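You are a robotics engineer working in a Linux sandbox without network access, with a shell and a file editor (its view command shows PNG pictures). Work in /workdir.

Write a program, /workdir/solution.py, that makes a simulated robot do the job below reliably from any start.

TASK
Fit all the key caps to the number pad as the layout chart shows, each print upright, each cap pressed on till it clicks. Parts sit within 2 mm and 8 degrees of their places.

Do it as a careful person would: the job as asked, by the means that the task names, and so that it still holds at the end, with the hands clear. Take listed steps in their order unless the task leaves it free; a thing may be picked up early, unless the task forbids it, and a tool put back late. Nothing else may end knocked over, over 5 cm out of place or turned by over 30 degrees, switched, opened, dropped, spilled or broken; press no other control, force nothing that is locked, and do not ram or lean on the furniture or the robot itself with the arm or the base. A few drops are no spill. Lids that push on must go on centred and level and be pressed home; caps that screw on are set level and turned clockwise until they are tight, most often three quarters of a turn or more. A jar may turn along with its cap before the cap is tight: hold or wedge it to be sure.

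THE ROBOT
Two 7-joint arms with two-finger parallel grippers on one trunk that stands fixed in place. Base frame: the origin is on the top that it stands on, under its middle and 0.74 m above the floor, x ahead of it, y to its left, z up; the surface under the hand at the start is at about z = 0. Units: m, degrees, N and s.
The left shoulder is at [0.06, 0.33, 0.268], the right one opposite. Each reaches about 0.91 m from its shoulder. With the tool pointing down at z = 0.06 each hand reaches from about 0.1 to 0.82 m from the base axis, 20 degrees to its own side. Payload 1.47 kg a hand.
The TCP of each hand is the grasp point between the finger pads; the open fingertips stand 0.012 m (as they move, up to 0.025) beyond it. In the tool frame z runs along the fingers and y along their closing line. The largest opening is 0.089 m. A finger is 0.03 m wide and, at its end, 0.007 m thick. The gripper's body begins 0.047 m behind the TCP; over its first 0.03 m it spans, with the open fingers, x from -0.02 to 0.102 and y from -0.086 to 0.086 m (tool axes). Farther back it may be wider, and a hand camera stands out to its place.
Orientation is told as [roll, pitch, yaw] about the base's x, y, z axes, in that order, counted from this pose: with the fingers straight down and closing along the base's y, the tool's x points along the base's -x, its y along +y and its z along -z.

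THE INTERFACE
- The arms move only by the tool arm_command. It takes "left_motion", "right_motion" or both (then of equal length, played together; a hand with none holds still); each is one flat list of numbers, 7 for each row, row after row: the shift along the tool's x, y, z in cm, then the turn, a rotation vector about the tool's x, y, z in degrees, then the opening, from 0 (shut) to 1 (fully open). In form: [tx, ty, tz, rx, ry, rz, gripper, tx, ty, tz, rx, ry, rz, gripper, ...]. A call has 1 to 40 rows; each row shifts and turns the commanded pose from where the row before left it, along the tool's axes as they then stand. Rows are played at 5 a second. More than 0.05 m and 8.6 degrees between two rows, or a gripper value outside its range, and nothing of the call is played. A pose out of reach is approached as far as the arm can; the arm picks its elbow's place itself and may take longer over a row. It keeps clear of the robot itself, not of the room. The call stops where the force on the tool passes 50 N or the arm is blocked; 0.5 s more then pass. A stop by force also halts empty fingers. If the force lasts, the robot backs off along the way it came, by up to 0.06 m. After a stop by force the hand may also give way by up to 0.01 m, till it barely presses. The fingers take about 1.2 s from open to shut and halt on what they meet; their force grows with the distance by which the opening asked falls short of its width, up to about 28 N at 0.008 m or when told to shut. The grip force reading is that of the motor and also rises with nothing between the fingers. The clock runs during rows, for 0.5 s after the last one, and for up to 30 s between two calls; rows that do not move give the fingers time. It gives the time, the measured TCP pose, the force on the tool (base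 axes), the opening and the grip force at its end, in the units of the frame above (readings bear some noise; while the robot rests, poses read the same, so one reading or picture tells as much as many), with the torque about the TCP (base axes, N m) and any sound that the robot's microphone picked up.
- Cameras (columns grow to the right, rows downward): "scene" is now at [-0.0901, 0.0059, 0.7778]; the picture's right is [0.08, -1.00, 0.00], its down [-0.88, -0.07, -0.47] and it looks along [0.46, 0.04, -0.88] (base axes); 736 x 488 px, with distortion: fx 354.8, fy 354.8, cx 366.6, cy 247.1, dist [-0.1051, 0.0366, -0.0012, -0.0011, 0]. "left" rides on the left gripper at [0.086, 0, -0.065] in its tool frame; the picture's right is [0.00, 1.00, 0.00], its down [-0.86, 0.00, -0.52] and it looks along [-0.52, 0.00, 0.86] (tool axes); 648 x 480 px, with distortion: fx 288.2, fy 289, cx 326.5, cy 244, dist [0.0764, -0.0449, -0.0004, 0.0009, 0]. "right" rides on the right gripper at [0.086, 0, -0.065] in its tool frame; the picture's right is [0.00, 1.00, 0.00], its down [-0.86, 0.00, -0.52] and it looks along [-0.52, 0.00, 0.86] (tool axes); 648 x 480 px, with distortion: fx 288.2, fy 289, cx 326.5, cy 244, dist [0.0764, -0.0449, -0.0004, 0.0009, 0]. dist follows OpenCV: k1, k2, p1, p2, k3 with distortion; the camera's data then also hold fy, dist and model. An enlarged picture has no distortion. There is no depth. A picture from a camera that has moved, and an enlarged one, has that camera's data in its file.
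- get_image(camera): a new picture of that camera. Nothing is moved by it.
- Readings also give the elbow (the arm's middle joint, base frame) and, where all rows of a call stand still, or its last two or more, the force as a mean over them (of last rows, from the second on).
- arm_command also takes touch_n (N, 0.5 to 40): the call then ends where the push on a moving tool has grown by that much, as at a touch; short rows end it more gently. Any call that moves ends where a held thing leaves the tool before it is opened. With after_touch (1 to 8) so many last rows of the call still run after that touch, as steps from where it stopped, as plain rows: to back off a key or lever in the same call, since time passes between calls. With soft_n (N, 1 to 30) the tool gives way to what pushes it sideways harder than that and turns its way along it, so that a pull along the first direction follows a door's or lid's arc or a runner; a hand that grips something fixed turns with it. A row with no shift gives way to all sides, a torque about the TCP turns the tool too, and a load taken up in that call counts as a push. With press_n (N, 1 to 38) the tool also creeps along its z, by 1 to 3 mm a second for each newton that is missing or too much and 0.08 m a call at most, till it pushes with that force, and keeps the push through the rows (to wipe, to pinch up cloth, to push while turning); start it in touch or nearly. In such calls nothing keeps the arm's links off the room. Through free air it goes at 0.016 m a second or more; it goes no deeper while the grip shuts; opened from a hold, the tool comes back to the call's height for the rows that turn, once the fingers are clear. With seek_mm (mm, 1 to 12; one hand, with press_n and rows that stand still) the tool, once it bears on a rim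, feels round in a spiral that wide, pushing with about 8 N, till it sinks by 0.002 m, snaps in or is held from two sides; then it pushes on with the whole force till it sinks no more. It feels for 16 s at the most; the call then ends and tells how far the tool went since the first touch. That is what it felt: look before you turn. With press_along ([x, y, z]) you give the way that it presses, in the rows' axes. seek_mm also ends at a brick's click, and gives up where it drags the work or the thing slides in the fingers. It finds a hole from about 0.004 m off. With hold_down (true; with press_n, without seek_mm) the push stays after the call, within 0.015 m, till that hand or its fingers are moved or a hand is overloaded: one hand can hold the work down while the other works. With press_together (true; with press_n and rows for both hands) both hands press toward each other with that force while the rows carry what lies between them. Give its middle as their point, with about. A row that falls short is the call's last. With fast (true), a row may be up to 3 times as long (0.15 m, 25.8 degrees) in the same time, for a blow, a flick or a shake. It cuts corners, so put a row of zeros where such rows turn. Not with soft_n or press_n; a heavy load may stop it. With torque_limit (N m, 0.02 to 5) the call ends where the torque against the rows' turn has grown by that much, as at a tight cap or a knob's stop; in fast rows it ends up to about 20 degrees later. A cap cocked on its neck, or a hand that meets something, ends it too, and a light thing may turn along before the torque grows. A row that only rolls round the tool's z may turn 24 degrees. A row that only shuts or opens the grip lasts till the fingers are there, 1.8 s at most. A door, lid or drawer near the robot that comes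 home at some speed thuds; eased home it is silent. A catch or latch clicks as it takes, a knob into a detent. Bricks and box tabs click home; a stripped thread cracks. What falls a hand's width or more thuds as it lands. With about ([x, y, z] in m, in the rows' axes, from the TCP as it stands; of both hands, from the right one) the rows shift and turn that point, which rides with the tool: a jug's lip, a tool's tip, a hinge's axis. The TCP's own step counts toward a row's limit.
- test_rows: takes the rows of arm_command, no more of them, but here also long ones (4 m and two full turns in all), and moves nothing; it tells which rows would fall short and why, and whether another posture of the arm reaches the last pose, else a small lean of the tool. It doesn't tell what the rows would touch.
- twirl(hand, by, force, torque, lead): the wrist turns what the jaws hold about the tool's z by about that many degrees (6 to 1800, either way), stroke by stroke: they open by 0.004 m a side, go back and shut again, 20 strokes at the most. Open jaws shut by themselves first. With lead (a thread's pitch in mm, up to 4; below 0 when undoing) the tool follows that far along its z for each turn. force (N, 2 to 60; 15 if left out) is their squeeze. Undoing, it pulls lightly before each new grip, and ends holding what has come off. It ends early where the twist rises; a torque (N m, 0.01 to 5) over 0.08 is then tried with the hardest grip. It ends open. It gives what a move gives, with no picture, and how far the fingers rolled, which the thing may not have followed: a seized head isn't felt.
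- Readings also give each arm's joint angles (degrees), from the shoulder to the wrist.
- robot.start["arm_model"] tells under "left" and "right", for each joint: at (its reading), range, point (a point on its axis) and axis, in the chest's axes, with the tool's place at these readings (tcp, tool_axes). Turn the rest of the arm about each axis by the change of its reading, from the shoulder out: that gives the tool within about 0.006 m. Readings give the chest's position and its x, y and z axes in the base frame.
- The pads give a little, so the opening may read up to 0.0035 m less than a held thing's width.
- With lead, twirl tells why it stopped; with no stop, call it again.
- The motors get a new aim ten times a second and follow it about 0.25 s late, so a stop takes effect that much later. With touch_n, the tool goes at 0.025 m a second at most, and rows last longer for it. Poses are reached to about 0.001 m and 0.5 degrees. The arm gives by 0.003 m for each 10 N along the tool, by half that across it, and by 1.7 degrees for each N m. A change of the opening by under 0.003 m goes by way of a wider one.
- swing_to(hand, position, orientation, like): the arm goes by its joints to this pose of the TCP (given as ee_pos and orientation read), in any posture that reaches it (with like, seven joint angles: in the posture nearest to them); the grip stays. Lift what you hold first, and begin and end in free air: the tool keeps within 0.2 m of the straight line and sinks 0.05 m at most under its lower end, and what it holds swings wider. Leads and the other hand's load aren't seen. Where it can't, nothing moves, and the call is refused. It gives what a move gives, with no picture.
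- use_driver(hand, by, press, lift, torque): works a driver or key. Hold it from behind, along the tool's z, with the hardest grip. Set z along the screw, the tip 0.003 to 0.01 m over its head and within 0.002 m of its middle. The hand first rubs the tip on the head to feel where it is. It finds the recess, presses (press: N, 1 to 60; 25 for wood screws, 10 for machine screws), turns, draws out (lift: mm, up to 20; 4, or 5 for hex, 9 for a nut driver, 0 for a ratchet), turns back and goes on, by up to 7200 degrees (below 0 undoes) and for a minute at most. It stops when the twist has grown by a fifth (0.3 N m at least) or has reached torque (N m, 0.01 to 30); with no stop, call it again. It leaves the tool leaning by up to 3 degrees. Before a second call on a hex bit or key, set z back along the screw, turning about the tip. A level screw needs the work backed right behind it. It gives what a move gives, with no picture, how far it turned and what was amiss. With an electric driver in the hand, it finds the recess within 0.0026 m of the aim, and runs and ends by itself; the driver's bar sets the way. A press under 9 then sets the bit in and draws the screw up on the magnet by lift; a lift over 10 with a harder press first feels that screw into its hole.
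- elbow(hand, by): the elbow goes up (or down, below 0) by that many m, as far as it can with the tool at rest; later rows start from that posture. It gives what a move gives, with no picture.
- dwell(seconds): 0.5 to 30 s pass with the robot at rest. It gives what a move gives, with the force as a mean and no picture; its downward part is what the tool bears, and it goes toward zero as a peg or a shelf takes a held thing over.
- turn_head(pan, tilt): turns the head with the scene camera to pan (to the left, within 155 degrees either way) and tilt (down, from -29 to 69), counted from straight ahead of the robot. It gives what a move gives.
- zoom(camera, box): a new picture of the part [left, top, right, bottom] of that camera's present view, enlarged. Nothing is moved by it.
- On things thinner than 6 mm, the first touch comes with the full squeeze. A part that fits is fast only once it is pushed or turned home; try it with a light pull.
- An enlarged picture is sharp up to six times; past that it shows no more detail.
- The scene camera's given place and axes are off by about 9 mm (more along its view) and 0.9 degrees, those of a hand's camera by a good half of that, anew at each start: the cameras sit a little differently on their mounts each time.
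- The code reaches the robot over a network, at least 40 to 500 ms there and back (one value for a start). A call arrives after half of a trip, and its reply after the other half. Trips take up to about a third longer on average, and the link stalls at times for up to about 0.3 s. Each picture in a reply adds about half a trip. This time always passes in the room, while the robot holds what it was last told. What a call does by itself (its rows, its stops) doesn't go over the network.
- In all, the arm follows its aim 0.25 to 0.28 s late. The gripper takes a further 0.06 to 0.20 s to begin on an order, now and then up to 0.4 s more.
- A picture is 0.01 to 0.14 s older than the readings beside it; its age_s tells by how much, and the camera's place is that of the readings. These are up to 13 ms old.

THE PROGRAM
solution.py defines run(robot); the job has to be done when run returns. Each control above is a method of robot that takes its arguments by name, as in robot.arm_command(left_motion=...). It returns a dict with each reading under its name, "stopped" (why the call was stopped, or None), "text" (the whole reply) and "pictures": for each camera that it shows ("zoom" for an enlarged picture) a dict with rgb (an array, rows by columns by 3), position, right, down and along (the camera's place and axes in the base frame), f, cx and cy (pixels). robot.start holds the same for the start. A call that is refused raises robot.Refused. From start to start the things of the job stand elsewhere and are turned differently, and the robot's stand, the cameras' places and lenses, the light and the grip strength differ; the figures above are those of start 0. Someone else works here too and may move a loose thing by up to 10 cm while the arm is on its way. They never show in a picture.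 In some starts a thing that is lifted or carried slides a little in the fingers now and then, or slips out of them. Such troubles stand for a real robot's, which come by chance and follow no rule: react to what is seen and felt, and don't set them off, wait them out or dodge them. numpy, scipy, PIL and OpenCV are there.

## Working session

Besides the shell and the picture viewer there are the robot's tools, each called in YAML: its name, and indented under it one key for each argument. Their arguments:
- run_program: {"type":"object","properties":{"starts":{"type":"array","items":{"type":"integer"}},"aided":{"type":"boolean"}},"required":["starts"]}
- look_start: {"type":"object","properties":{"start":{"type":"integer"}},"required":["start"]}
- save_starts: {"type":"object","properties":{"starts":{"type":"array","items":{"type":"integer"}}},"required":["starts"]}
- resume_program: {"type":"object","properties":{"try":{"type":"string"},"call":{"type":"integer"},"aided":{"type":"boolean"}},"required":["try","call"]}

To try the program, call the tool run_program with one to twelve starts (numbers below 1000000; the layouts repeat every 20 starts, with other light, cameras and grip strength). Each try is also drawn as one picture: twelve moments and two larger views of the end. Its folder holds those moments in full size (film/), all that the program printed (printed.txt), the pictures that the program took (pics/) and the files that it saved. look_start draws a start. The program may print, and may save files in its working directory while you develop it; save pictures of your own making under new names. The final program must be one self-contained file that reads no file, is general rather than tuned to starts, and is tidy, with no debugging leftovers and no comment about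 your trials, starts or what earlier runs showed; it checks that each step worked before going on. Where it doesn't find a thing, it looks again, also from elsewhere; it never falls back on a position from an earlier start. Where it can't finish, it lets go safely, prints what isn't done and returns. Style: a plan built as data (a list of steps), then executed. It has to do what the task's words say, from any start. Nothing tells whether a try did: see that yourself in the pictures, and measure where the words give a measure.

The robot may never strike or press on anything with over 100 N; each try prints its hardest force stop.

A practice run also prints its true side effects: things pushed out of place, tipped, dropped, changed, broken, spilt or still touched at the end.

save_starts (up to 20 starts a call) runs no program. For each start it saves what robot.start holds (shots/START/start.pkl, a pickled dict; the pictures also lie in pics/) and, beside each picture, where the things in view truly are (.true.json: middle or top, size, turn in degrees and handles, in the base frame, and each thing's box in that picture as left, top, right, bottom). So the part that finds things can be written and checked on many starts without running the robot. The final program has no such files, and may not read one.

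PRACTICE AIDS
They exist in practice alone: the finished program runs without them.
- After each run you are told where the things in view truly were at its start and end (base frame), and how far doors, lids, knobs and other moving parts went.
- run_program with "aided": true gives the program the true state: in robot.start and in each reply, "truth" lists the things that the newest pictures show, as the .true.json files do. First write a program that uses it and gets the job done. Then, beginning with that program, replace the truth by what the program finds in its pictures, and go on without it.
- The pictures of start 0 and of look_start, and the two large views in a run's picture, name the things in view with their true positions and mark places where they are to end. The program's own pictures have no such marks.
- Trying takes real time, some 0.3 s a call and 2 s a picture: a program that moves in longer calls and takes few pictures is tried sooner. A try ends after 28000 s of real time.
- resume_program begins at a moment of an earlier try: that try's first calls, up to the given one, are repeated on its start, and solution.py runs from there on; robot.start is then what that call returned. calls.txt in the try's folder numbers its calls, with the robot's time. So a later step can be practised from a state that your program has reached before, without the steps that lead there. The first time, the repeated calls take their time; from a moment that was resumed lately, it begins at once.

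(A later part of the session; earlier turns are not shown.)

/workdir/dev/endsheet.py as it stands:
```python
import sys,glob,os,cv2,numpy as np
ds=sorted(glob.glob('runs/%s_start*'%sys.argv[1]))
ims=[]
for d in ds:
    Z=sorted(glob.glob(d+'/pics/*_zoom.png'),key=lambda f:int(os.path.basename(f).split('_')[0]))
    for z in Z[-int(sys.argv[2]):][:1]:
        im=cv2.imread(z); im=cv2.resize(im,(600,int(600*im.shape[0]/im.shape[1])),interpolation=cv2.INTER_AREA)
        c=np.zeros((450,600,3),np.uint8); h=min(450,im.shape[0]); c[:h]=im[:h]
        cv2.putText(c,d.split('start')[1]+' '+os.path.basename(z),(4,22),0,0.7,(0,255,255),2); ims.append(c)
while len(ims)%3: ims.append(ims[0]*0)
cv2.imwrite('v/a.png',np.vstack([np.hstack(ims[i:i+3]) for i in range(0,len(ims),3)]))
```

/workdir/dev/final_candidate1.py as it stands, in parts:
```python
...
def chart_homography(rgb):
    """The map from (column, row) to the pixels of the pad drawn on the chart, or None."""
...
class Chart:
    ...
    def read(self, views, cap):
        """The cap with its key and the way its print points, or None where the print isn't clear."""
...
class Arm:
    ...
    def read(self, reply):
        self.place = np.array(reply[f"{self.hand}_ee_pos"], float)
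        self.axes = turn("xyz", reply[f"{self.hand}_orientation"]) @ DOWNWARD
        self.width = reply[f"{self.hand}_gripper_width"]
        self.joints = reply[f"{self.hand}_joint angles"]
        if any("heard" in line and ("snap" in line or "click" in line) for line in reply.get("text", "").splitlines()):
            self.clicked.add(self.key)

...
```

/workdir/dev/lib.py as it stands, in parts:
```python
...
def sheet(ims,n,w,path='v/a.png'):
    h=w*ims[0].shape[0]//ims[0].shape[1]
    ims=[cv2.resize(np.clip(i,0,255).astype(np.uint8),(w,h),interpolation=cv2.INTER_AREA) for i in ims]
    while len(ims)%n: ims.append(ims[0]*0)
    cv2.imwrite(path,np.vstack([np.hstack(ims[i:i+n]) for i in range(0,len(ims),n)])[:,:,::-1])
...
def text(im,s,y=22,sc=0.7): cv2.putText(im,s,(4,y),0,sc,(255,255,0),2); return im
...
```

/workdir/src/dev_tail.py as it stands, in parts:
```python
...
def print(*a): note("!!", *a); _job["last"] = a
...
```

View /workdir/v/a.png

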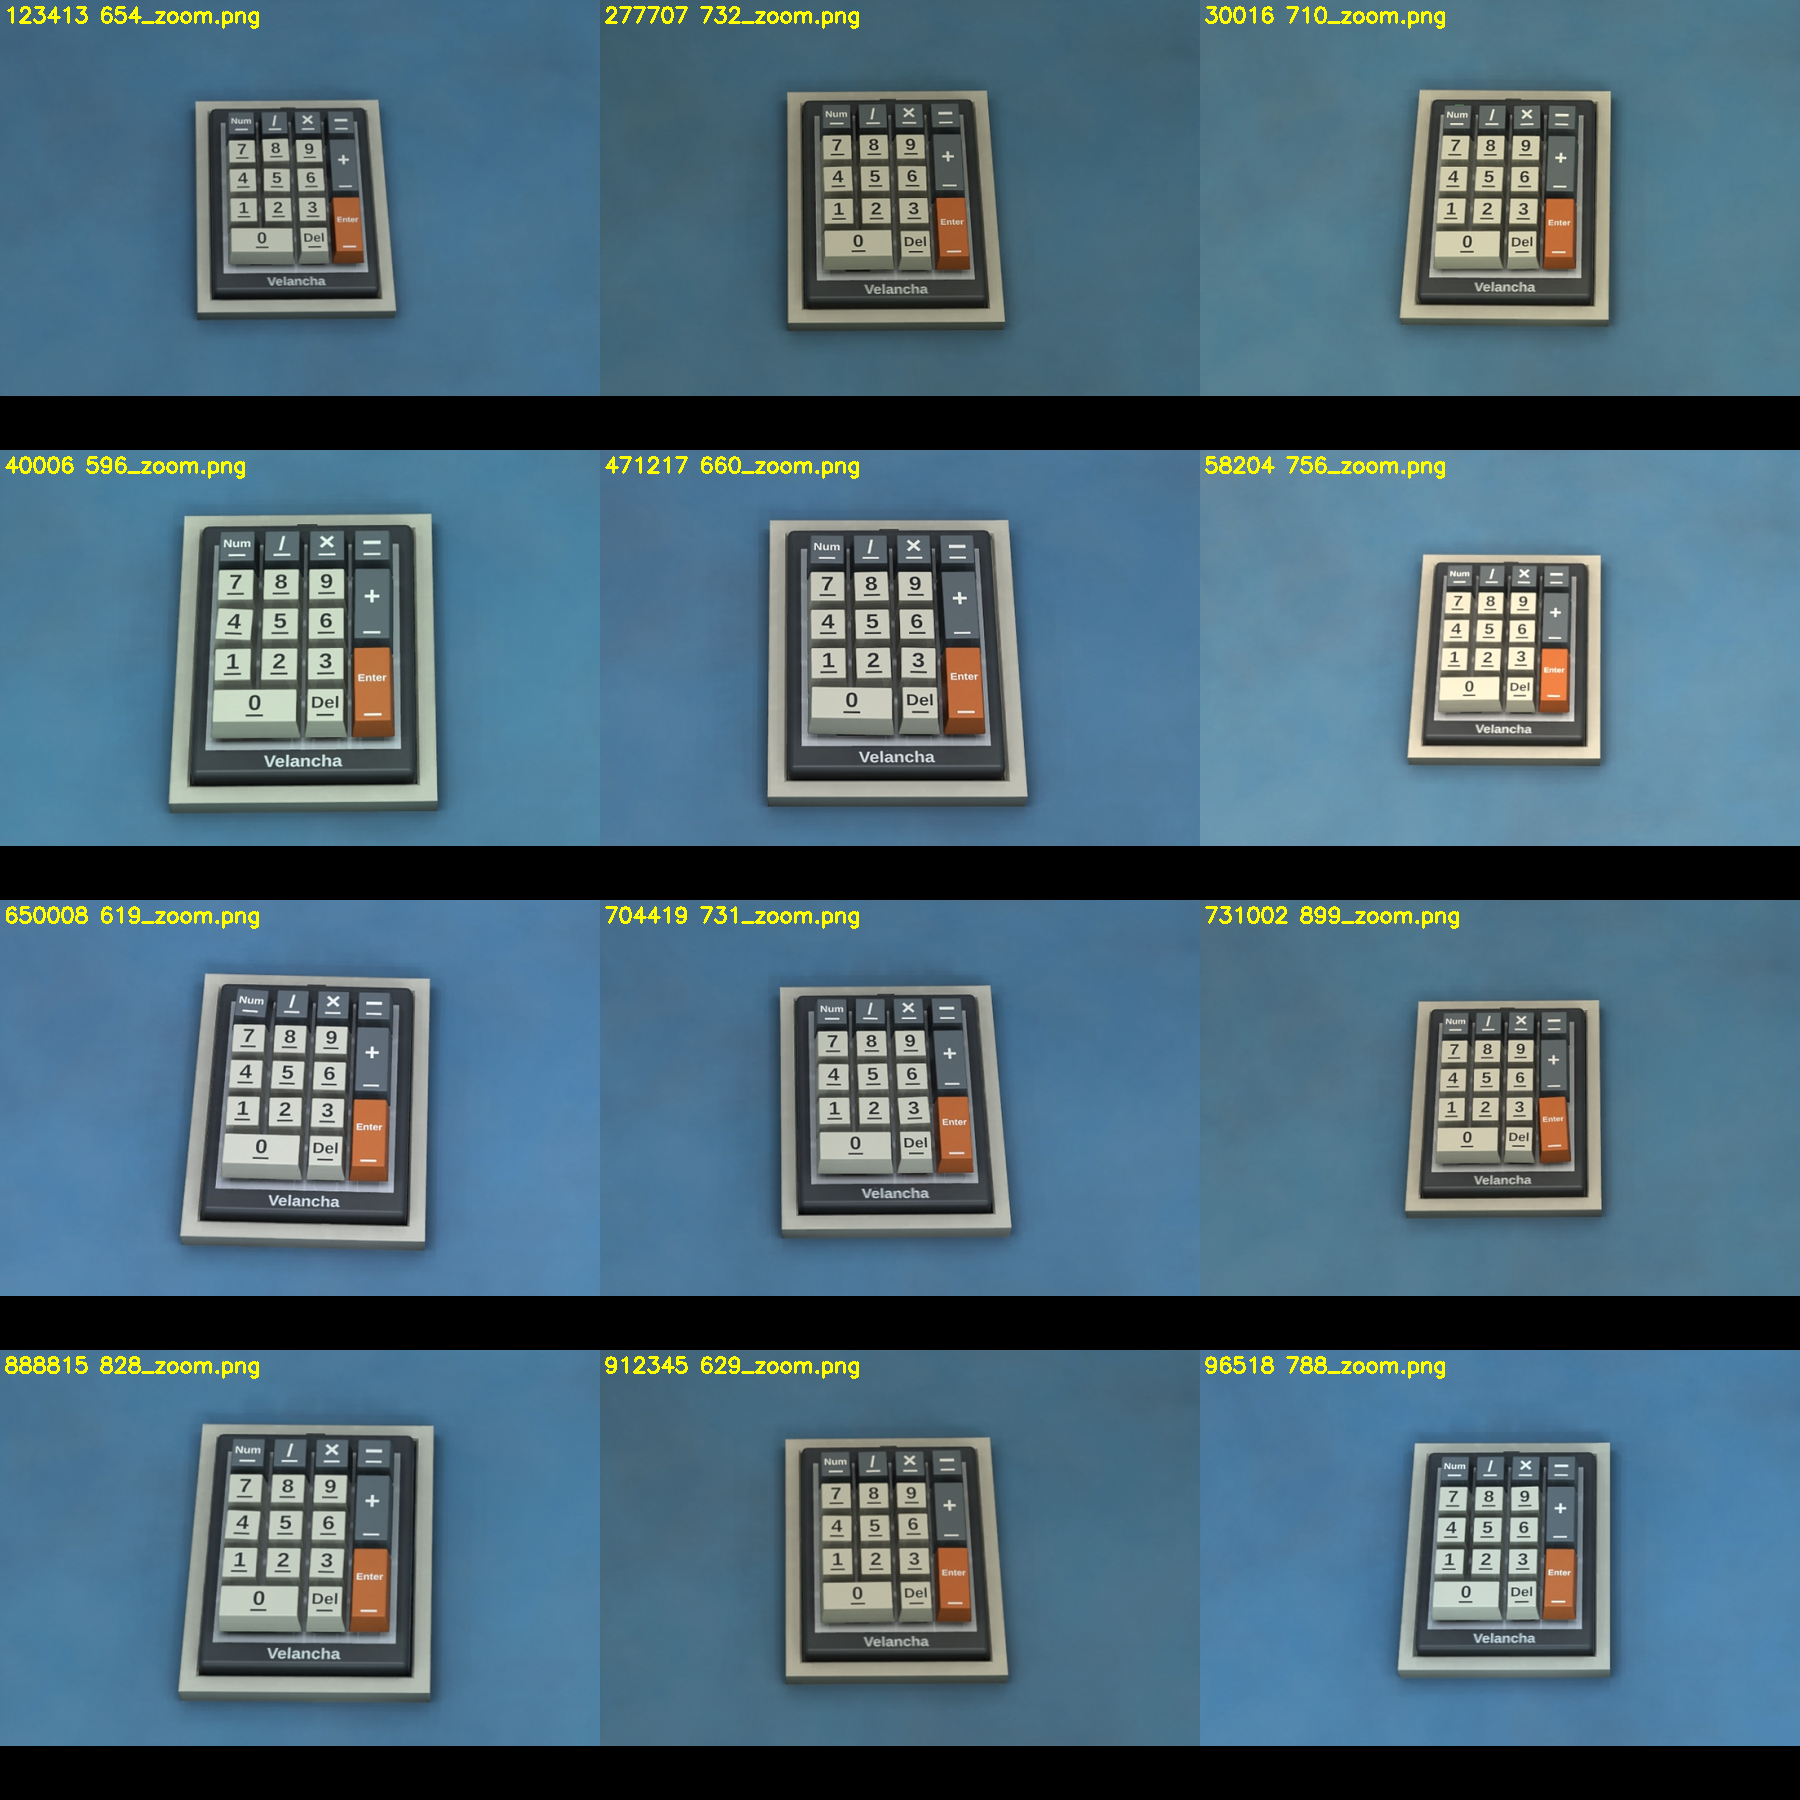

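```bash
cd /workdir && grep -n "chart" solution.py | head -40; for d in runs/030_start731002; do head -20 $d/calls.txt; ls $d/pics | sort -n | head -20; done
```

```text
1:"""Fit the key caps to the number pad as the layout chart shows.
3:The head camera reads the chart and finds the mat, the pad and the loose caps.
6:chart.  A cap that lies awkwardly is first stood upright on the mat.  Lengths
549:# ---------------------------------------------------------------- the chart and the prints
559:def chart_homography(rgb):
560:    """The map from (column, row) to the pixels of the pad drawn on the chart, or None."""
592:    """A grid of (right, down) offsets, in chart cells, at the scale on which prints are compared."""
606:    """The print of every key as the chart shows it, and the plane in which the chart leans."""
617:        def on_chart(cells, x, y, yaw, size):
622:        pose = least_squares(lambda pose: (view.pixels(on_chart(CELLS, *pose)) - pixels).ravel(), guess).x
624:        self.foot = on_chart(np.c_[self.SIDES, [self.FOOT_ROW] * 2], *pose)
630:        """Which points of the table are under or behind the chart."""
726:    """The pad in its nest, the mat and the chart, among which the caps lie."""
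729:    chart: Chart
781:        table = (self.mat.outside(grid) > 3 * MM) & (self.mat.outside(low) > 2.5 * MM) & ~self.chart.covers(low)
1192:        self.pad = self.chart = self.table = self.chart_sight = None
1223:        """Find the pad and the chart with the head camera."""
1228:            self.pad = self.chart_sight = None
1240:                mapping = chart_homography(view.rgb)
1244:                mapping = chart_homography(view.rgb)
1246:                    self.chart_sight, self.chart = (view, mapping), Chart(view, mapping)
1248:        raise Setback("the pad or the chart can't be found")
1288:        """Agree on the pad's place, correct all cameras by it, and measure the mat and the chart."""
1304:        view, mapping = self.chart_sight
1305:        self.chart = Chart(view.moved(error), mapping)
1306:        self.table = Table(self.pad, mat, self.chart)
1432:        return self.chart.match(view, cap, key, cap.print_up, slack=0.2) > 0.6
1435:        """The point above a place where the hand can turn freely, also beside the chart."""
1436:        lack = 0.11 - self.chart.distance(np.r_[place[:2], TRAVEL_HEIGHT + 0.047])
1437:        return np.r_[place[:2], max(place[2], TRAVEL_HEIGHT + np.clip(lack / max(self.chart.normal[2], 0.3), 0, 0.15))]
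1479:            if self.chart.distance(place + hand_points(FULL_OPENING) @ axes.T).min() < 0.01:
1519:        read = self.chart.read([view], seen)
1528:        arm, chart = self.arms[hand], self.chart
1538:        read = cap.score > 0.6 and cap.tilt() < 5 and chart.read([view], cap)
1544:            read = cap.tilt() < 12 and chart.read(views, cap)
1564:        read = cap.tilt() < 12 and self.chart.read(views, cap)
1608:        far += [table.chart] + [other for other in self.loose if 0.04 < length(other.place - cap.place) < 0.16]
1679:        read = self.chart.read([view], seen)
1747:        obstacles = others + self.table.pad_blocks() + self.fitted_caps() + [self.chart]
1 2.5 s swing_to
2 5.0 s swing_to
3 6.1 s turn_head
4 6.2 s zoom
5 6.3 s zoom
6 6.8 s zoom
7 6.9 s zoom
8 7.0 s test_rows
9 9.8 s arm_command
10 9.9 s zoom
11 10.0 s test_rows
12 11.0 s arm_command
13 11.1 s zoom
14 11.2 s test_rows
15 15.0 s arm_command
16 15.1 s zoom
17 15.2 s test_rows
18 20.6 s arm_command
19 20.7 s zoom
20 20.9 s test_rows
000_left.json
000_left.png
000_right.json
000_right.png
000_scene.json
000_scene.png
005_zoom.json
005_zoom.png
006_zoom.json
006_zoom.png
007_zoom.json
007_zoom.png
008_zoom.json
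008_zoom.png
011_zoom.json
011_zoom.png
015_zoom.json
015_zoom.png
018_zoom.json
018_zoom.png
```

run_program:
  starts: [815000,62301,344103,509909,77710,920011,183212,266614,640022,399905]

```text
start 815000: the program ran to its end; ended at 880 s after 601 calls; force stops 0; side effects: none; picture: runs/031_start815000/film.png
truly, at the start (base frame, m): key cap middle [0.31, 0.343, 0.006], turned -60.0 degrees; key cap middle [0.452, 0.304, 0.02], turned -134.0 degrees; key cap middle [0.351, -0.198, 0.02], turned -80.0 degrees; key cap middle [0.485, 0.055, 0.02], turned 170.0 degrees; key cap middle [0.216, -0.202, 0.02], turned 74.0 degrees; key cap middle [0.286, 0.184, 0.02], turned -43.0 degrees; key cap middle [0.224, 0.034, 0.02], turned 55.0 degrees; key cap middle [0.204, -0.017, 0.02], turned 121.0 degrees; key cap middle [0.295, 0.071, 0.02], turned 104.0 degrees; key cap middle [0.343, 0.239, 0.02], turned -81.0 degrees; key cap middle [0.477, -0.041, 0.02], turned -62.0 degrees; key cap middle [0.461, 0.202, 0.02], turned -111.0 degrees; key cap middle [0.399, 0.102, 0.02], turned -81.0 degrees; key cap middle [0.257, -0.145, 0.02], turned -46.0 degrees; key cap middle [0.265, -0.318, 0.02], turned -67.0 degrees; key cap middle [0.163, -0.093, 0.008], turned 96.0 degrees
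truly, at the end (base frame, m): key cap middle [0.384, 0.028, 0.042], turned -91.0 degrees; key cap middle [0.384, 0.009, 0.042], turned -90.0 degrees; key cap middle [0.384, -0.01, 0.042], turned -89.0 degrees; key cap middle [0.384, -0.029, 0.042], turned -90.0 degrees; key cap middle [0.365, 0.028, 0.042], turned -94.0 degrees; key cap middle [0.365, 0.009, 0.042], turned -90.0 degrees; key cap middle [0.365, -0.01, 0.043], turned -90.0 degrees; key cap middle [0.355, -0.029, 0.042], turned -89.0 degrees; key cap middle [0.346, 0.028, 0.042], turned -90.0 degrees; key cap middle [0.346, 0.009, 0.042], turned -91.0 degrees; key cap middle [0.346, -0.01, 0.042], turned -90.0 degrees; key cap middle [0.327, 0.028, 0.042], turned -91.0 degrees; key cap middle [0.327, 0.009, 0.042], turned -90.0 degrees; key cap middle [0.327, -0.01, 0.043], turned -90.0 degrees; key cap middle [0.317, -0.029, 0.043], turned -89.0 degrees; key cap middle [0.308, 0.019, 0.042], turned -90.0 degrees
Step carry: the cap slipped out of the fingers.
Step carry: the cap slipped out of the fingers.
Step carry: the cap slipped out of the fingers.
All caps are fitted and pressed home.

start 62301: the program ran to its end; ended at 698 s after 516 calls; force stops 0; side effects: none; picture: runs/031_start62301/film.png
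truly, at the start (base frame, m): key cap middle [0.442, -0.073, 0.02], turned -16.0 degrees; key cap middle [0.47, 0.219, 0.02], turned 138.0 degrees; key cap middle [0.249, -0.119, 0.02], turned 19.0 degrees; key cap middle [0.349, 0.348, 0.006], turned -117.0 degrees; key cap middle [0.224, -0.029, 0.02], turned -125.0 degrees; key cap middle [0.188, 0.159, 0.02], turned -56.0 degrees; key cap middle [0.316, -0.363, 0.006], turned 121.0 degrees; key cap middle [0.387, 0.303, 0.02], turned 126.0 degrees; key cap middle [0.229, -0.186, 0.02], turned -105.0 degrees; key cap middle [0.312, 0.088, 0.02], turned 54.0 degrees; key cap middle [0.376, -0.125, 0.02], turned -80.0 degrees; key cap middle [0.216, 0.107, 0.02], turned -137.0 degrees; key cap middle [0.248, -0.321, 0.02], turned 126.0 degrees; key cap middle [0.185, 0.066, 0.02], turned -80.0 degrees; key cap middle [0.435, -0.297, 0.02], turned -42.0 degrees; key cap middle [0.416, 0.103, 0.02], turned 45.0 degrees
truly, at the end (base frame, m): key cap middle [0.384, 0.028, 0.042], turned -87.0 degrees; key cap middle [0.384, 0.009, 0.042], turned -91.0 degrees; key cap middle [0.384, -0.01, 0.043], turned -90.0 degrees; key cap middle [0.384, -0.029, 0.042], turned -91.0 degrees; key cap middle [0.365, 0.028, 0.042], turned -90.0 degrees; key cap middle [0.365, 0.009, 0.042], turned -90.0 degrees; key cap middle [0.365, -0.01, 0.042], turned -90.0 degrees; key cap middle [0.355, -0.029, 0.042], turned -90.0 degrees; key cap middle [0.346, 0.028, 0.042], turned -90.0 degrees; key cap middle [0.346, 0.009, 0.042], turned -90.0 degrees; key cap middle [0.346, -0.01, 0.042], turned -90.0 degrees; key cap middle [0.327, 0.028, 0.042], turned -91.0 degrees; key cap middle [0.327, 0.009, 0.043], turned -89.0 degrees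; key cap middle [0.327, -0.01, 0.042], turned -90.0 degrees; key cap middle [0.317, -0.029, 0.042], turned -90.0 degrees; key cap middle [0.308, 0.019, 0.043], turned -90.0 degrees
Step pick: the fingers shut to 0 mm, not on the cap's 18 mm.
All caps are fitted and pressed home.

start 344103: the program ran to its end; ended at 693 s after 456 calls; force stops 0; side effects: none; picture: runs/031_start344103/film.png
truly, at the start (base frame, m): key cap middle [0.182, 0.208, 0.02], turned 113.0 degrees; key cap middle [0.23, 0.158, 0.02], turned 179.0 degrees; key cap middle [0.402, 0.158, 0.02], turned 157.0 degrees; key cap middle [0.218, 0.221, 0.02], turned -96.0 degrees; key cap middle [0.288, -0.365, 0.02], turned 159.0 degrees; key cap middle [0.384, 0.256, 0.02], turned 0.0 degrees; key cap middle [0.284, -0.278, 0.02], turned -27.0 degrees; key cap middle [0.445, 0.073, 0.02], turned -115.0 degrees; key cap middle [0.472, -0.218, 0.02], turned -41.0 degrees; key cap middle [0.238, 0.273, 0.02], turned 91.0 degrees; key cap middle [0.467, 0.217, 0.02], turned 75.0 degrees; key cap middle [0.233, -0.163, 0.02], turned -37.0 degrees; key cap middle [0.2, 0.081, 0.02], turned 173.0 degrees; key cap middle [0.19, -0.1, 0.02], turned 41.0 degrees; key cap middle [0.447, -0.064, 0.02], turned 18.0 degrees; key cap middle [0.222, 0.026, 0.02], turned -59.0 degrees
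truly, at the end (base frame, m): key cap middle [0.384, -0.021, 0.042], turned -90.0 degrees; key cap middle [0.384, -0.04, 0.042], turned -89.0 degrees; key cap middle [0.384, -0.059, 0.042], turned -90.0 degrees; key cap middle [0.384, -0.079, 0.042], turned -90.0 degrees; key cap middle [0.365, -0.021, 0.042], turned -90.0 degrees; key cap middle [0.365, -0.04, 0.042], turned -90.0 degrees; key cap middle [0.365, -0.059, 0.042], turned -90.0 degrees; key cap middle [0.355, -0.078, 0.043], turned -90.0 degrees; key cap middle [0.346, -0.021, 0.042], turned -90.0 degrees; key cap middle [0.346, -0.04, 0.042], turned -90.0 degrees; key cap middle [0.346, -0.059, 0.042], turned -90.0 degrees; key cap middle [0.327, -0.021, 0.042], turned -88.0 degrees; key cap middle [0.327, -0.04, 0.042], turned -91.0 degrees; key cap middle [0.327, -0.059, 0.042], turned -87.0 degrees; key cap middle [0.317, -0.079, 0.042], turned -89.0 degrees; key cap middle [0.308, -0.031, 0.042], turned -90.0 degrees
Step inspect: no cap lies at x = 0.447, y = -0.064 now.
Step carry: the cap has moved in the fingers.
All caps are fitted and pressed home.

start 509909: the program ran to its end; ended at 707 s after 536 calls; force stops 0; side effects: none; picture: runs/031_start509909/film.png
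truly, at the start (base frame, m): key cap middle [0.202, 0.038, 0.02], turned 149.0 degrees; key cap middle [0.376, 0.248, 0.02], turned -12.0 degrees; key cap middle [0.232, -0.127, 0.02], turned 46.0 degrees; key cap middle [0.454, 0.014, 0.02], turned -24.0 degrees; key cap middle [0.224, -0.339, 0.02], turned 48.0 degrees; key cap middle [0.502, -0.107, 0.02], turned -98.0 degrees; key cap middle [0.409, -0.189, 0.02], turned 8.0 degrees; key cap middle [0.203, 0.179, 0.02], turned -150.0 degrees; key cap middle [0.438, -0.048, 0.02], turned 47.0 degrees; key cap middle [0.198, -0.028, 0.02], turned -159.0 degrees; key cap middle [0.446, -0.098, 0.02], turned 3.0 degrees; key cap middle [0.313, 0.092, 0.02], turned -8.0 degrees; key cap middle [0.228, 0.082, 0.02], turned 59.0 degrees; key cap middle [0.337, 0.058, 0.02], turned -104.0 degrees; key cap middle [0.336, -0.282, 0.02], turned -142.0 degrees; key cap middle [0.249, -0.295, 0.02], turned -45.0 degrees
truly, at the end (base frame, m): key cap middle [0.384, -0.022, 0.043], turned -90.0 degrees; key cap middle [0.384, -0.041, 0.042], turned -89.0 degrees; key cap middle [0.384, -0.06, 0.042], turned -89.0 degrees; key cap middle [0.384, -0.079, 0.042], turned -90.0 degrees; key cap middle [0.365, -0.022, 0.042], turned -90.0 degrees; key cap middle [0.365, -0.041, 0.042], turned -90.0 degrees; key cap middle [0.365, -0.06, 0.042], turned -90.0 degrees; key cap middle [0.355, -0.079, 0.042], turned -90.0 degrees; key cap middle [0.346, -0.021, 0.042], turned -90.0 degrees; key cap middle [0.346, -0.041, 0.042], turned -89.0 degrees; key cap middle [0.346, -0.06, 0.042], turned -90.0 degrees; key cap middle [0.327, -0.021, 0.042], turned -90.0 degrees; key cap middle [0.327, -0.041, 0.042], turned -89.0 degrees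; key cap middle [0.327, -0.06, 0.042], turned -90.0 degrees; key cap middle [0.317, -0.079, 0.042], turned -90.0 degrees; key cap middle [0.308, -0.031, 0.042], turned -90.0 degrees
Step carry: the cap has moved in the fingers.
All caps are fitted and pressed home.

start 77710: the program ran to its end; ended at 1218 s after 852 calls; force stops 0; side effects: none; picture: runs/031_start77710/film.png
truly, at the start (base frame, m): key cap middle [0.191, 0.21, 0.02], turned 135.0 degrees; key cap middle [0.41, -0.131, 0.02], turned -89.0 degrees; key cap middle [0.471, 0.081, 0.02], turned -83.0 degrees; key cap middle [0.441, 0.122, 0.02], turned 5.0 degrees; key cap middle [0.196, -0.307, 0.02], turned 46.0 degrees; key cap middle [0.374, 0.244, 0.02], turned 169.0 degrees; key cap middle [0.181, -0.198, 0.02], turned -23.0 degrees; key cap middle [0.471, 0.235, 0.02], turned 148.0 degrees; key cap middle [0.378, -0.398, 0.008], turned 88.0 degrees; key cap middle [0.203, 0.079, 0.02], turned -157.0 degrees; key cap middle [0.501, 0.122, 0.02], turned 89.0 degrees; key cap middle [0.201, 0.245, 0.02], turned -92.0 degrees; key cap middle [0.232, -0.243, 0.02], turned -92.0 degrees; key cap middle [0.218, -0.209, 0.02], turned 132.0 degrees; key cap middle [0.414, -0.405, 0.008], turned -92.0 degrees; key cap middle [0.466, -0.045, 0.02], turned -95.0 degrees
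truly, at the end (base frame, m): key cap middle [0.384, -0.022, 0.042], turned -90.0 degrees; key cap middle [0.384, -0.041, 0.042], turned -90.0 degrees; key cap middle [0.384, -0.06, 0.042], turned -90.0 degrees; key cap middle [0.384, -0.079, 0.042], turned -91.0 degrees; key cap middle [0.365, -0.022, 0.042], turned -93.0 degrees; key cap middle [0.365, -0.041, 0.042], turned -90.0 degrees; key cap middle [0.365, -0.06, 0.042], turned -90.0 degrees; key cap middle [0.355, -0.079, 0.042], turned -88.0 degrees; key cap middle [0.346, -0.022, 0.042], turned -89.0 degrees; key cap middle [0.346, -0.041, 0.042], turned -90.0 degrees; key cap middle [0.346, -0.06, 0.042], turned -89.0 degrees; key cap middle [0.327, -0.022, 0.042], turned -90.0 degrees; key cap middle [0.327, -0.041, 0.042], turned -91.0 degrees; key cap middle [0.327, -0.06, 0.042], turned -90.0 degrees; key cap middle [0.317, -0.079, 0.042], turned -90.0 degrees; key cap middle [0.308, -0.031, 0.042], turned -91.0 degrees
Step carry: the cap has moved in the fingers.
Step put_down: the cap slipped out of the fingers.
Step inspect_pad: no loose cap can be made out on the pad at x = 0.402, y = -0.074.
Step carry: the cap slipped out of the fingers.
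Step carry: the cap slipped out of the fingers.
Step inspect: the right arm stopped: out of reach.
Step put_down: the cap slipped out of the fingers.
Step carry: the cap slipped out of the fingers.
All caps are fitted and pressed home.

start 920011: the program ran to its end; ended at 690 s after 529 calls; force stops 0; side effects: none; picture: runs/031_start920011/film.png
truly, at the start (base frame, m): key cap middle [0.181, 0.207, 0.02], turned 33.0 degrees; key cap middle [0.248, 0.006, 0.02], turned 86.0 degrees; key cap middle [0.2, 0.168, 0.02], turned -82.0 degrees; key cap middle [0.461, 0.145, 0.02], turned 126.0 degrees; key cap middle [0.248, -0.344, 0.006], turned 166.0 degrees; key cap middle [0.229, 0.292, 0.02], turned -150.0 degrees; key cap middle [0.231, -0.253, 0.02], turned 115.0 degrees; key cap middle [0.439, 0.219, 0.02], turned -116.0 degrees; key cap middle [0.474, -0.272, 0.02], turned -26.0 degrees; key cap middle [0.356, 0.256, 0.02], turned 10.0 degrees; key cap middle [0.298, 0.125, 0.02], turned 163.0 degrees; key cap middle [0.387, 0.166, 0.02], turned 178.0 degrees; key cap middle [0.191, 0.02, 0.02], turned -49.0 degrees; key cap middle [0.353, 0.113, 0.02], turned 84.0 degrees; key cap middle [0.332, -0.311, 0.02], turned -100.0 degrees; key cap middle [0.392, -0.205, 0.02], turned 6.0 degrees
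truly, at the end (base frame, m): key cap middle [0.384, 0.028, 0.042], turned -90.0 degrees; key cap middle [0.384, 0.009, 0.042], turned -90.0 degrees; key cap middle [0.384, -0.01, 0.042], turned -90.0 degrees; key cap middle [0.384, -0.029, 0.042], turned -90.0 degrees; key cap middle [0.365, 0.028, 0.043], turned -92.0 degrees; key cap middle [0.365, 0.009, 0.042], turned -92.0 degrees; key cap middle [0.365, -0.01, 0.042], turned -90.0 degrees; key cap middle [0.355, -0.029, 0.042], turned -90.0 degrees; key cap middle [0.346, 0.028, 0.042], turned -90.0 degrees; key cap middle [0.346, 0.009, 0.042], turned -90.0 degrees; key cap middle [0.346, -0.01, 0.042], turned -90.0 degrees; key cap middle [0.327, 0.028, 0.042], turned -90.0 degrees; key cap middle [0.327, 0.009, 0.042], turned -90.0 degrees; key cap middle [0.327, -0.01, 0.042], turned -90.0 degrees; key cap middle [0.317, -0.029, 0.042], turned -90.0 degrees; key cap middle [0.308, 0.019, 0.043], turned -90.0 degrees
Step inspect: the left arm stopped: out of reach.
Step carry: the cap has moved in the fingers.
All caps are fitted and pressed home.

start 183212: the program ran to its end; ended at 792 s after 561 calls; force stops 0; side effects: none; picture: runs/031_start183212/film.png
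truly, at the start (base frame, m): key cap middle [0.389, -0.062, 0.02], turned -111.0 degrees; key cap middle [0.273, 0.074, 0.02], turned 16.0 degrees; key cap middle [0.186, 0.053, 0.02], turned -132.0 degrees; key cap middle [0.39, 0.034, 0.02], turned 179.0 degrees; key cap middle [0.413, -0.109, 0.02], turned 1.0 degrees; key cap middle [0.132, 0.239, 0.02], turned -53.0 degrees; key cap middle [0.394, -0.173, 0.02], turned 107.0 degrees; key cap middle [0.389, 0.26, 0.02], turned -164.0 degrees; key cap middle [0.453, -0.218, 0.02], turned -159.0 degrees; key cap middle [0.343, 0.309, 0.02], turned -38.0 degrees; key cap middle [0.112, 0.158, 0.008], turned 179.0 degrees; key cap middle [0.176, 0.256, 0.02], turned 3.0 degrees; key cap middle [0.22, -0.297, 0.02], turned -148.0 degrees; key cap middle [0.345, -0.24, 0.02], turned 169.0 degrees; key cap middle [0.203, -0.345, 0.014], turned 130.0 degrees; key cap middle [0.338, 0.091, 0.02], turned -38.0 degrees
truly, at the end (base frame, m): key cap middle [0.334, 0.028, 0.042], turned -91.0 degrees; key cap middle [0.334, 0.009, 0.042], turned -90.0 degrees; key cap middle [0.334, -0.01, 0.042], turned -90.0 degrees; key cap middle [0.334, -0.029, 0.042], turned -90.0 degrees; key cap middle [0.315, 0.028, 0.042], turned -92.0 degrees; key cap middle [0.315, 0.009, 0.042], turned -88.0 degrees; key cap middle [0.315, -0.01, 0.042], turned -88.0 degrees; key cap middle [0.305, -0.029, 0.042], turned -90.0 degrees; key cap middle [0.296, 0.028, 0.042], turned -89.0 degrees; key cap middle [0.296, 0.009, 0.042], turned -90.0 degrees; key cap middle [0.296, -0.01, 0.042], turned -90.0 degrees; key cap middle [0.277, 0.028, 0.042], turned -88.0 degrees; key cap middle [0.277, 0.009, 0.042], turned -91.0 degrees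; key cap middle [0.277, -0.01, 0.042], turned -90.0 degrees; key cap middle [0.267, -0.029, 0.042], turned -90.0 degrees; key cap middle [0.258, 0.019, 0.042], turned -90.0 degrees
Step carry: the cap has moved in the fingers.
All caps are fitted and pressed home.

start 266614: the program ran to its end; ended at 900 s after 600 calls; force stops 0; side effects: none; picture: runs/031_start266614/film.png
truly, at the start (base frame, m): key cap middle [0.258, 0.033, 0.02], turned 109.0 degrees; key cap middle [0.4, 0.351, 0.008], turned -82.0 degrees; key cap middle [0.354, 0.318, 0.02], turned -120.0 degrees; key cap middle [0.387, 0.26, 0.02], turned 53.0 degrees; key cap middle [0.194, -0.116, 0.02], turned -112.0 degrees; key cap middle [0.213, 0.364, 0.006], turned 138.0 degrees; key cap middle [0.234, -0.168, 0.02], turned -72.0 degrees; key cap middle [0.403, -0.09, 0.02], turned -47.0 degrees; key cap middle [0.211, -0.243, 0.02], turned 21.0 degrees; key cap middle [0.207, -0.012, 0.02], turned 23.0 degrees; key cap middle [0.484, 0.152, 0.02], turned 41.0 degrees; key cap middle [0.167, 0.096, 0.006], turned -122.0 degrees; key cap middle [0.156, -0.191, 0.008], turned -27.0 degrees; key cap middle [0.369, -0.347, 0.008], turned -136.0 degrees; key cap middle [0.321, -0.299, 0.02], turned -176.0 degrees; key cap middle [0.26, -0.303, 0.02], turned -116.0 degrees
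truly, at the end (base frame, m): key cap middle [0.384, 0.029, 0.042], turned -90.0 degrees; key cap middle [0.384, 0.01, 0.042], turned -91.0 degrees; key cap middle [0.384, -0.009, 0.042], turned -90.0 degrees; key cap middle [0.384, -0.028, 0.042], turned -91.0 degrees; key cap middle [0.365, 0.029, 0.042], turned -91.0 degrees; key cap middle [0.365, 0.01, 0.042], turned -91.0 degrees; key cap middle [0.365, -0.009, 0.042], turned -86.0 degrees; key cap middle [0.355, -0.028, 0.042], turned -89.0 degrees; key cap middle [0.346, 0.029, 0.042], turned -90.0 degrees; key cap middle [0.346, 0.01, 0.042], turned -90.0 degrees; key cap middle [0.346, -0.009, 0.042], turned -90.0 degrees; key cap middle [0.327, 0.029, 0.042], turned -91.0 degrees; key cap middle [0.327, 0.01, 0.042], turned -90.0 degrees; key cap middle [0.327, -0.009, 0.042], turned -90.0 degrees; key cap middle [0.317, -0.028, 0.042], turned -91.0 degrees; key cap middle [0.308, 0.019, 0.042], turned -90.0 degrees
Step pick: the fingers met something on their way to a cap.
All caps are fitted and pressed home.

start 640022: the program ran to its end; ended at 648 s after 509 calls; force stops 0; side effects: none; picture: runs/031_start640022/film.png
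truly, at the start (base frame, m): key cap middle [0.199, 0.156, 0.02], turned 42.0 degrees; key cap middle [0.393, 0.269, 0.02], turned 86.0 degrees; key cap middle [0.468, -0.004, 0.02], turned 67.0 degrees; key cap middle [0.352, 0.231, 0.02], turned 119.0 degrees; key cap middle [0.443, -0.258, 0.02], turned -112.0 degrees; key cap middle [0.485, 0.309, 0.02], turned 54.0 degrees; key cap middle [0.44, -0.136, 0.02], turned -101.0 degrees; key cap middle [0.262, 0.178, 0.02], turned -1.0 degrees; key cap middle [0.501, -0.174, 0.02], turned -120.0 degrees; key cap middle [0.206, -0.155, 0.02], turned -32.0 degrees; key cap middle [0.428, 0.288, 0.02], turned -105.0 degrees; key cap middle [0.461, 0.366, 0.02], turned -125.0 degrees; key cap middle [0.239, 0.045, 0.02], turned -30.0 degrees; key cap middle [0.271, -0.266, 0.02], turned -45.0 degrees; key cap middle [0.492, 0.092, 0.02], turned 69.0 degrees; key cap middle [0.192, -0.003, 0.02], turned 67.0 degrees
truly, at the end (base frame, m): key cap middle [0.384, 0.079, 0.042], turned -90.0 degrees; key cap middle [0.384, 0.06, 0.042], turned -88.0 degrees; key cap middle [0.384, 0.041, 0.042], turned -90.0 degrees; key cap middle [0.384, 0.022, 0.042], turned -89.0 degrees; key cap middle [0.364, 0.079, 0.042], turned -89.0 degrees; key cap middle [0.365, 0.06, 0.042], turned -90.0 degrees; key cap middle [0.365, 0.041, 0.042], turned -90.0 degrees; key cap middle [0.355, 0.022, 0.042], turned -90.0 degrees; key cap middle [0.345, 0.079, 0.043], turned -90.0 degrees; key cap middle [0.345, 0.06, 0.042], turned -89.0 degrees; key cap middle [0.346, 0.041, 0.042], turned -86.0 degrees; key cap middle [0.326, 0.079, 0.042], turned -90.0 degrees; key cap middle [0.326, 0.06, 0.042], turned -89.0 degrees; key cap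 middle [0.327, 0.041, 0.042], turned -89.0 degrees; key cap middle [0.317, 0.021, 0.042], turned -90.0 degrees; key cap middle [0.307, 0.069, 0.042], turned -90.0 degrees
All caps are fitted and pressed home.

start 399905: the program ran to its end; ended at 699 s after 547 calls; force stops 0; side effects: none; picture: runs/031_start399905/film.png
truly, at the start (base frame, m): key cap middle [0.217, 0.273, 0.02], turned -9.0 degrees; key cap middle [0.196, -0.03, 0.02], turned 162.0 degrees; key cap middle [0.248, -0.1, 0.02], turned -31.0 degrees; key cap middle [0.392, 0.125, 0.02], turned 172.0 degrees; key cap middle [0.424, -0.208, 0.02], turned -76.0 degrees; key cap middle [0.409, 0.225, 0.02], turned -105.0 degrees; key cap middle [0.491, -0.18, 0.02], turned 47.0 degrees; key cap middle [0.327, 0.192, 0.02], turned -162.0 degrees; key cap middle [0.485, -0.328, 0.02], turned 45.0 degrees; key cap middle [0.491, 0.12, 0.02], turned 42.0 degrees; key cap middle [0.495, 0.203, 0.02], turned 158.0 degrees; key cap middle [0.261, 0.1, 0.02], turned -79.0 degrees; key cap middle [0.189, 0.038, 0.02], turned -159.0 degrees; key cap middle [0.439, -0.029, 0.02], turned -136.0 degrees; key cap middle [0.382, -0.182, 0.02], turned 137.0 degrees; key cap middle [0.382, -0.253, 0.02], turned -48.0 degrees
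truly, at the end (base frame, m): key cap middle [0.384, -0.021, 0.042], turned -91.0 degrees; key cap middle [0.384, -0.041, 0.042], turned -90.0 degrees; key cap middle [0.384, -0.06, 0.043], turned -89.0 degrees; key cap middle [0.384, -0.079, 0.042], turned -90.0 degrees; key cap middle [0.365, -0.021, 0.042], turned -90.0 degrees; key cap middle [0.365, -0.041, 0.042], turned -90.0 degrees; key cap middle [0.365, -0.06, 0.042], turned -89.0 degrees; key cap middle [0.355, -0.079, 0.042], turned -90.0 degrees; key cap middle [0.346, -0.021, 0.042], turned -90.0 degrees; key cap middle [0.346, -0.041, 0.042], turned -90.0 degrees; key cap middle [0.346, -0.06, 0.042], turned -88.0 degrees; key cap middle [0.327, -0.021, 0.042], turned -90.0 degrees; key cap middle [0.327, -0.041, 0.042], turned -90.0 degrees; key cap middle [0.327, -0.06, 0.042], turned -90.0 degrees; key cap middle [0.317, -0.079, 0.042], turned -88.0 degrees; key cap middle [0.308, -0.031, 0.042], turned -90.0 degrees
Step pick: the fingers shut to 0 mm, not on the cap's 18 mm.
Step inspect: no cap lies at x = 0.196, y = -0.032 now.
Step carry: the cap has moved in the fingers.
All caps are fitted and pressed home.
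```

```bash
cd /workdir && cmp solution.py dev/final_candidate1.py && echo same && for d in runs/030_* runs/031_*; do cmp -s $d/solution.py solution.py || echo DIFF $d; done; python dev/endsheet.py 031 1 && cp v/a.png v/end031.png
cat > dev/chartsheet.py <<'E'
exec(open('/workdir/dev/lib.py').read())
ims=[]
for d in sorted(glob.glob('runs/030_start*'))+sorted(glob.glob('runs/031_start*')):
    Z=sorted(glob.glob(d+'/pics/*_zoom.png'),key=lambda f:int(os.path.basename(f).split('_')[0]))[:8]
    best=None
    for z in Z:
        rgb=cv2.imread(z)[:,:,::-1].copy()
        try: H=chart_homography(rgb)
        except Exception as e: H=None
        if H is not None:
            P=cv2.perspectiveTransform(np.array([[[-1.2,-1.2],[4.2,-1.2],[4.2,5.6],[-1.2,5.6]]],float),np.array(H,float))[0]
            a=cv2.contourArea(P.astype(np.float32))
            if best is None or a>best[0]: best=(a,rgb,P)
    if best is None: print('none',d); continue
    M=cv2.getPerspectiveTransform(best[2].astype(np.float32),np.float32([[0,0],[270,0],[270,340],[0,340]]))
    ims.append(text(cv2.warpPerspective(best[1],M,(270,340)),d.split('start')[1],sc=0.6))
sheet(ims,6,270,'v/charts.png')
E
python dev/chartsheet.py
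```

```text
same
```

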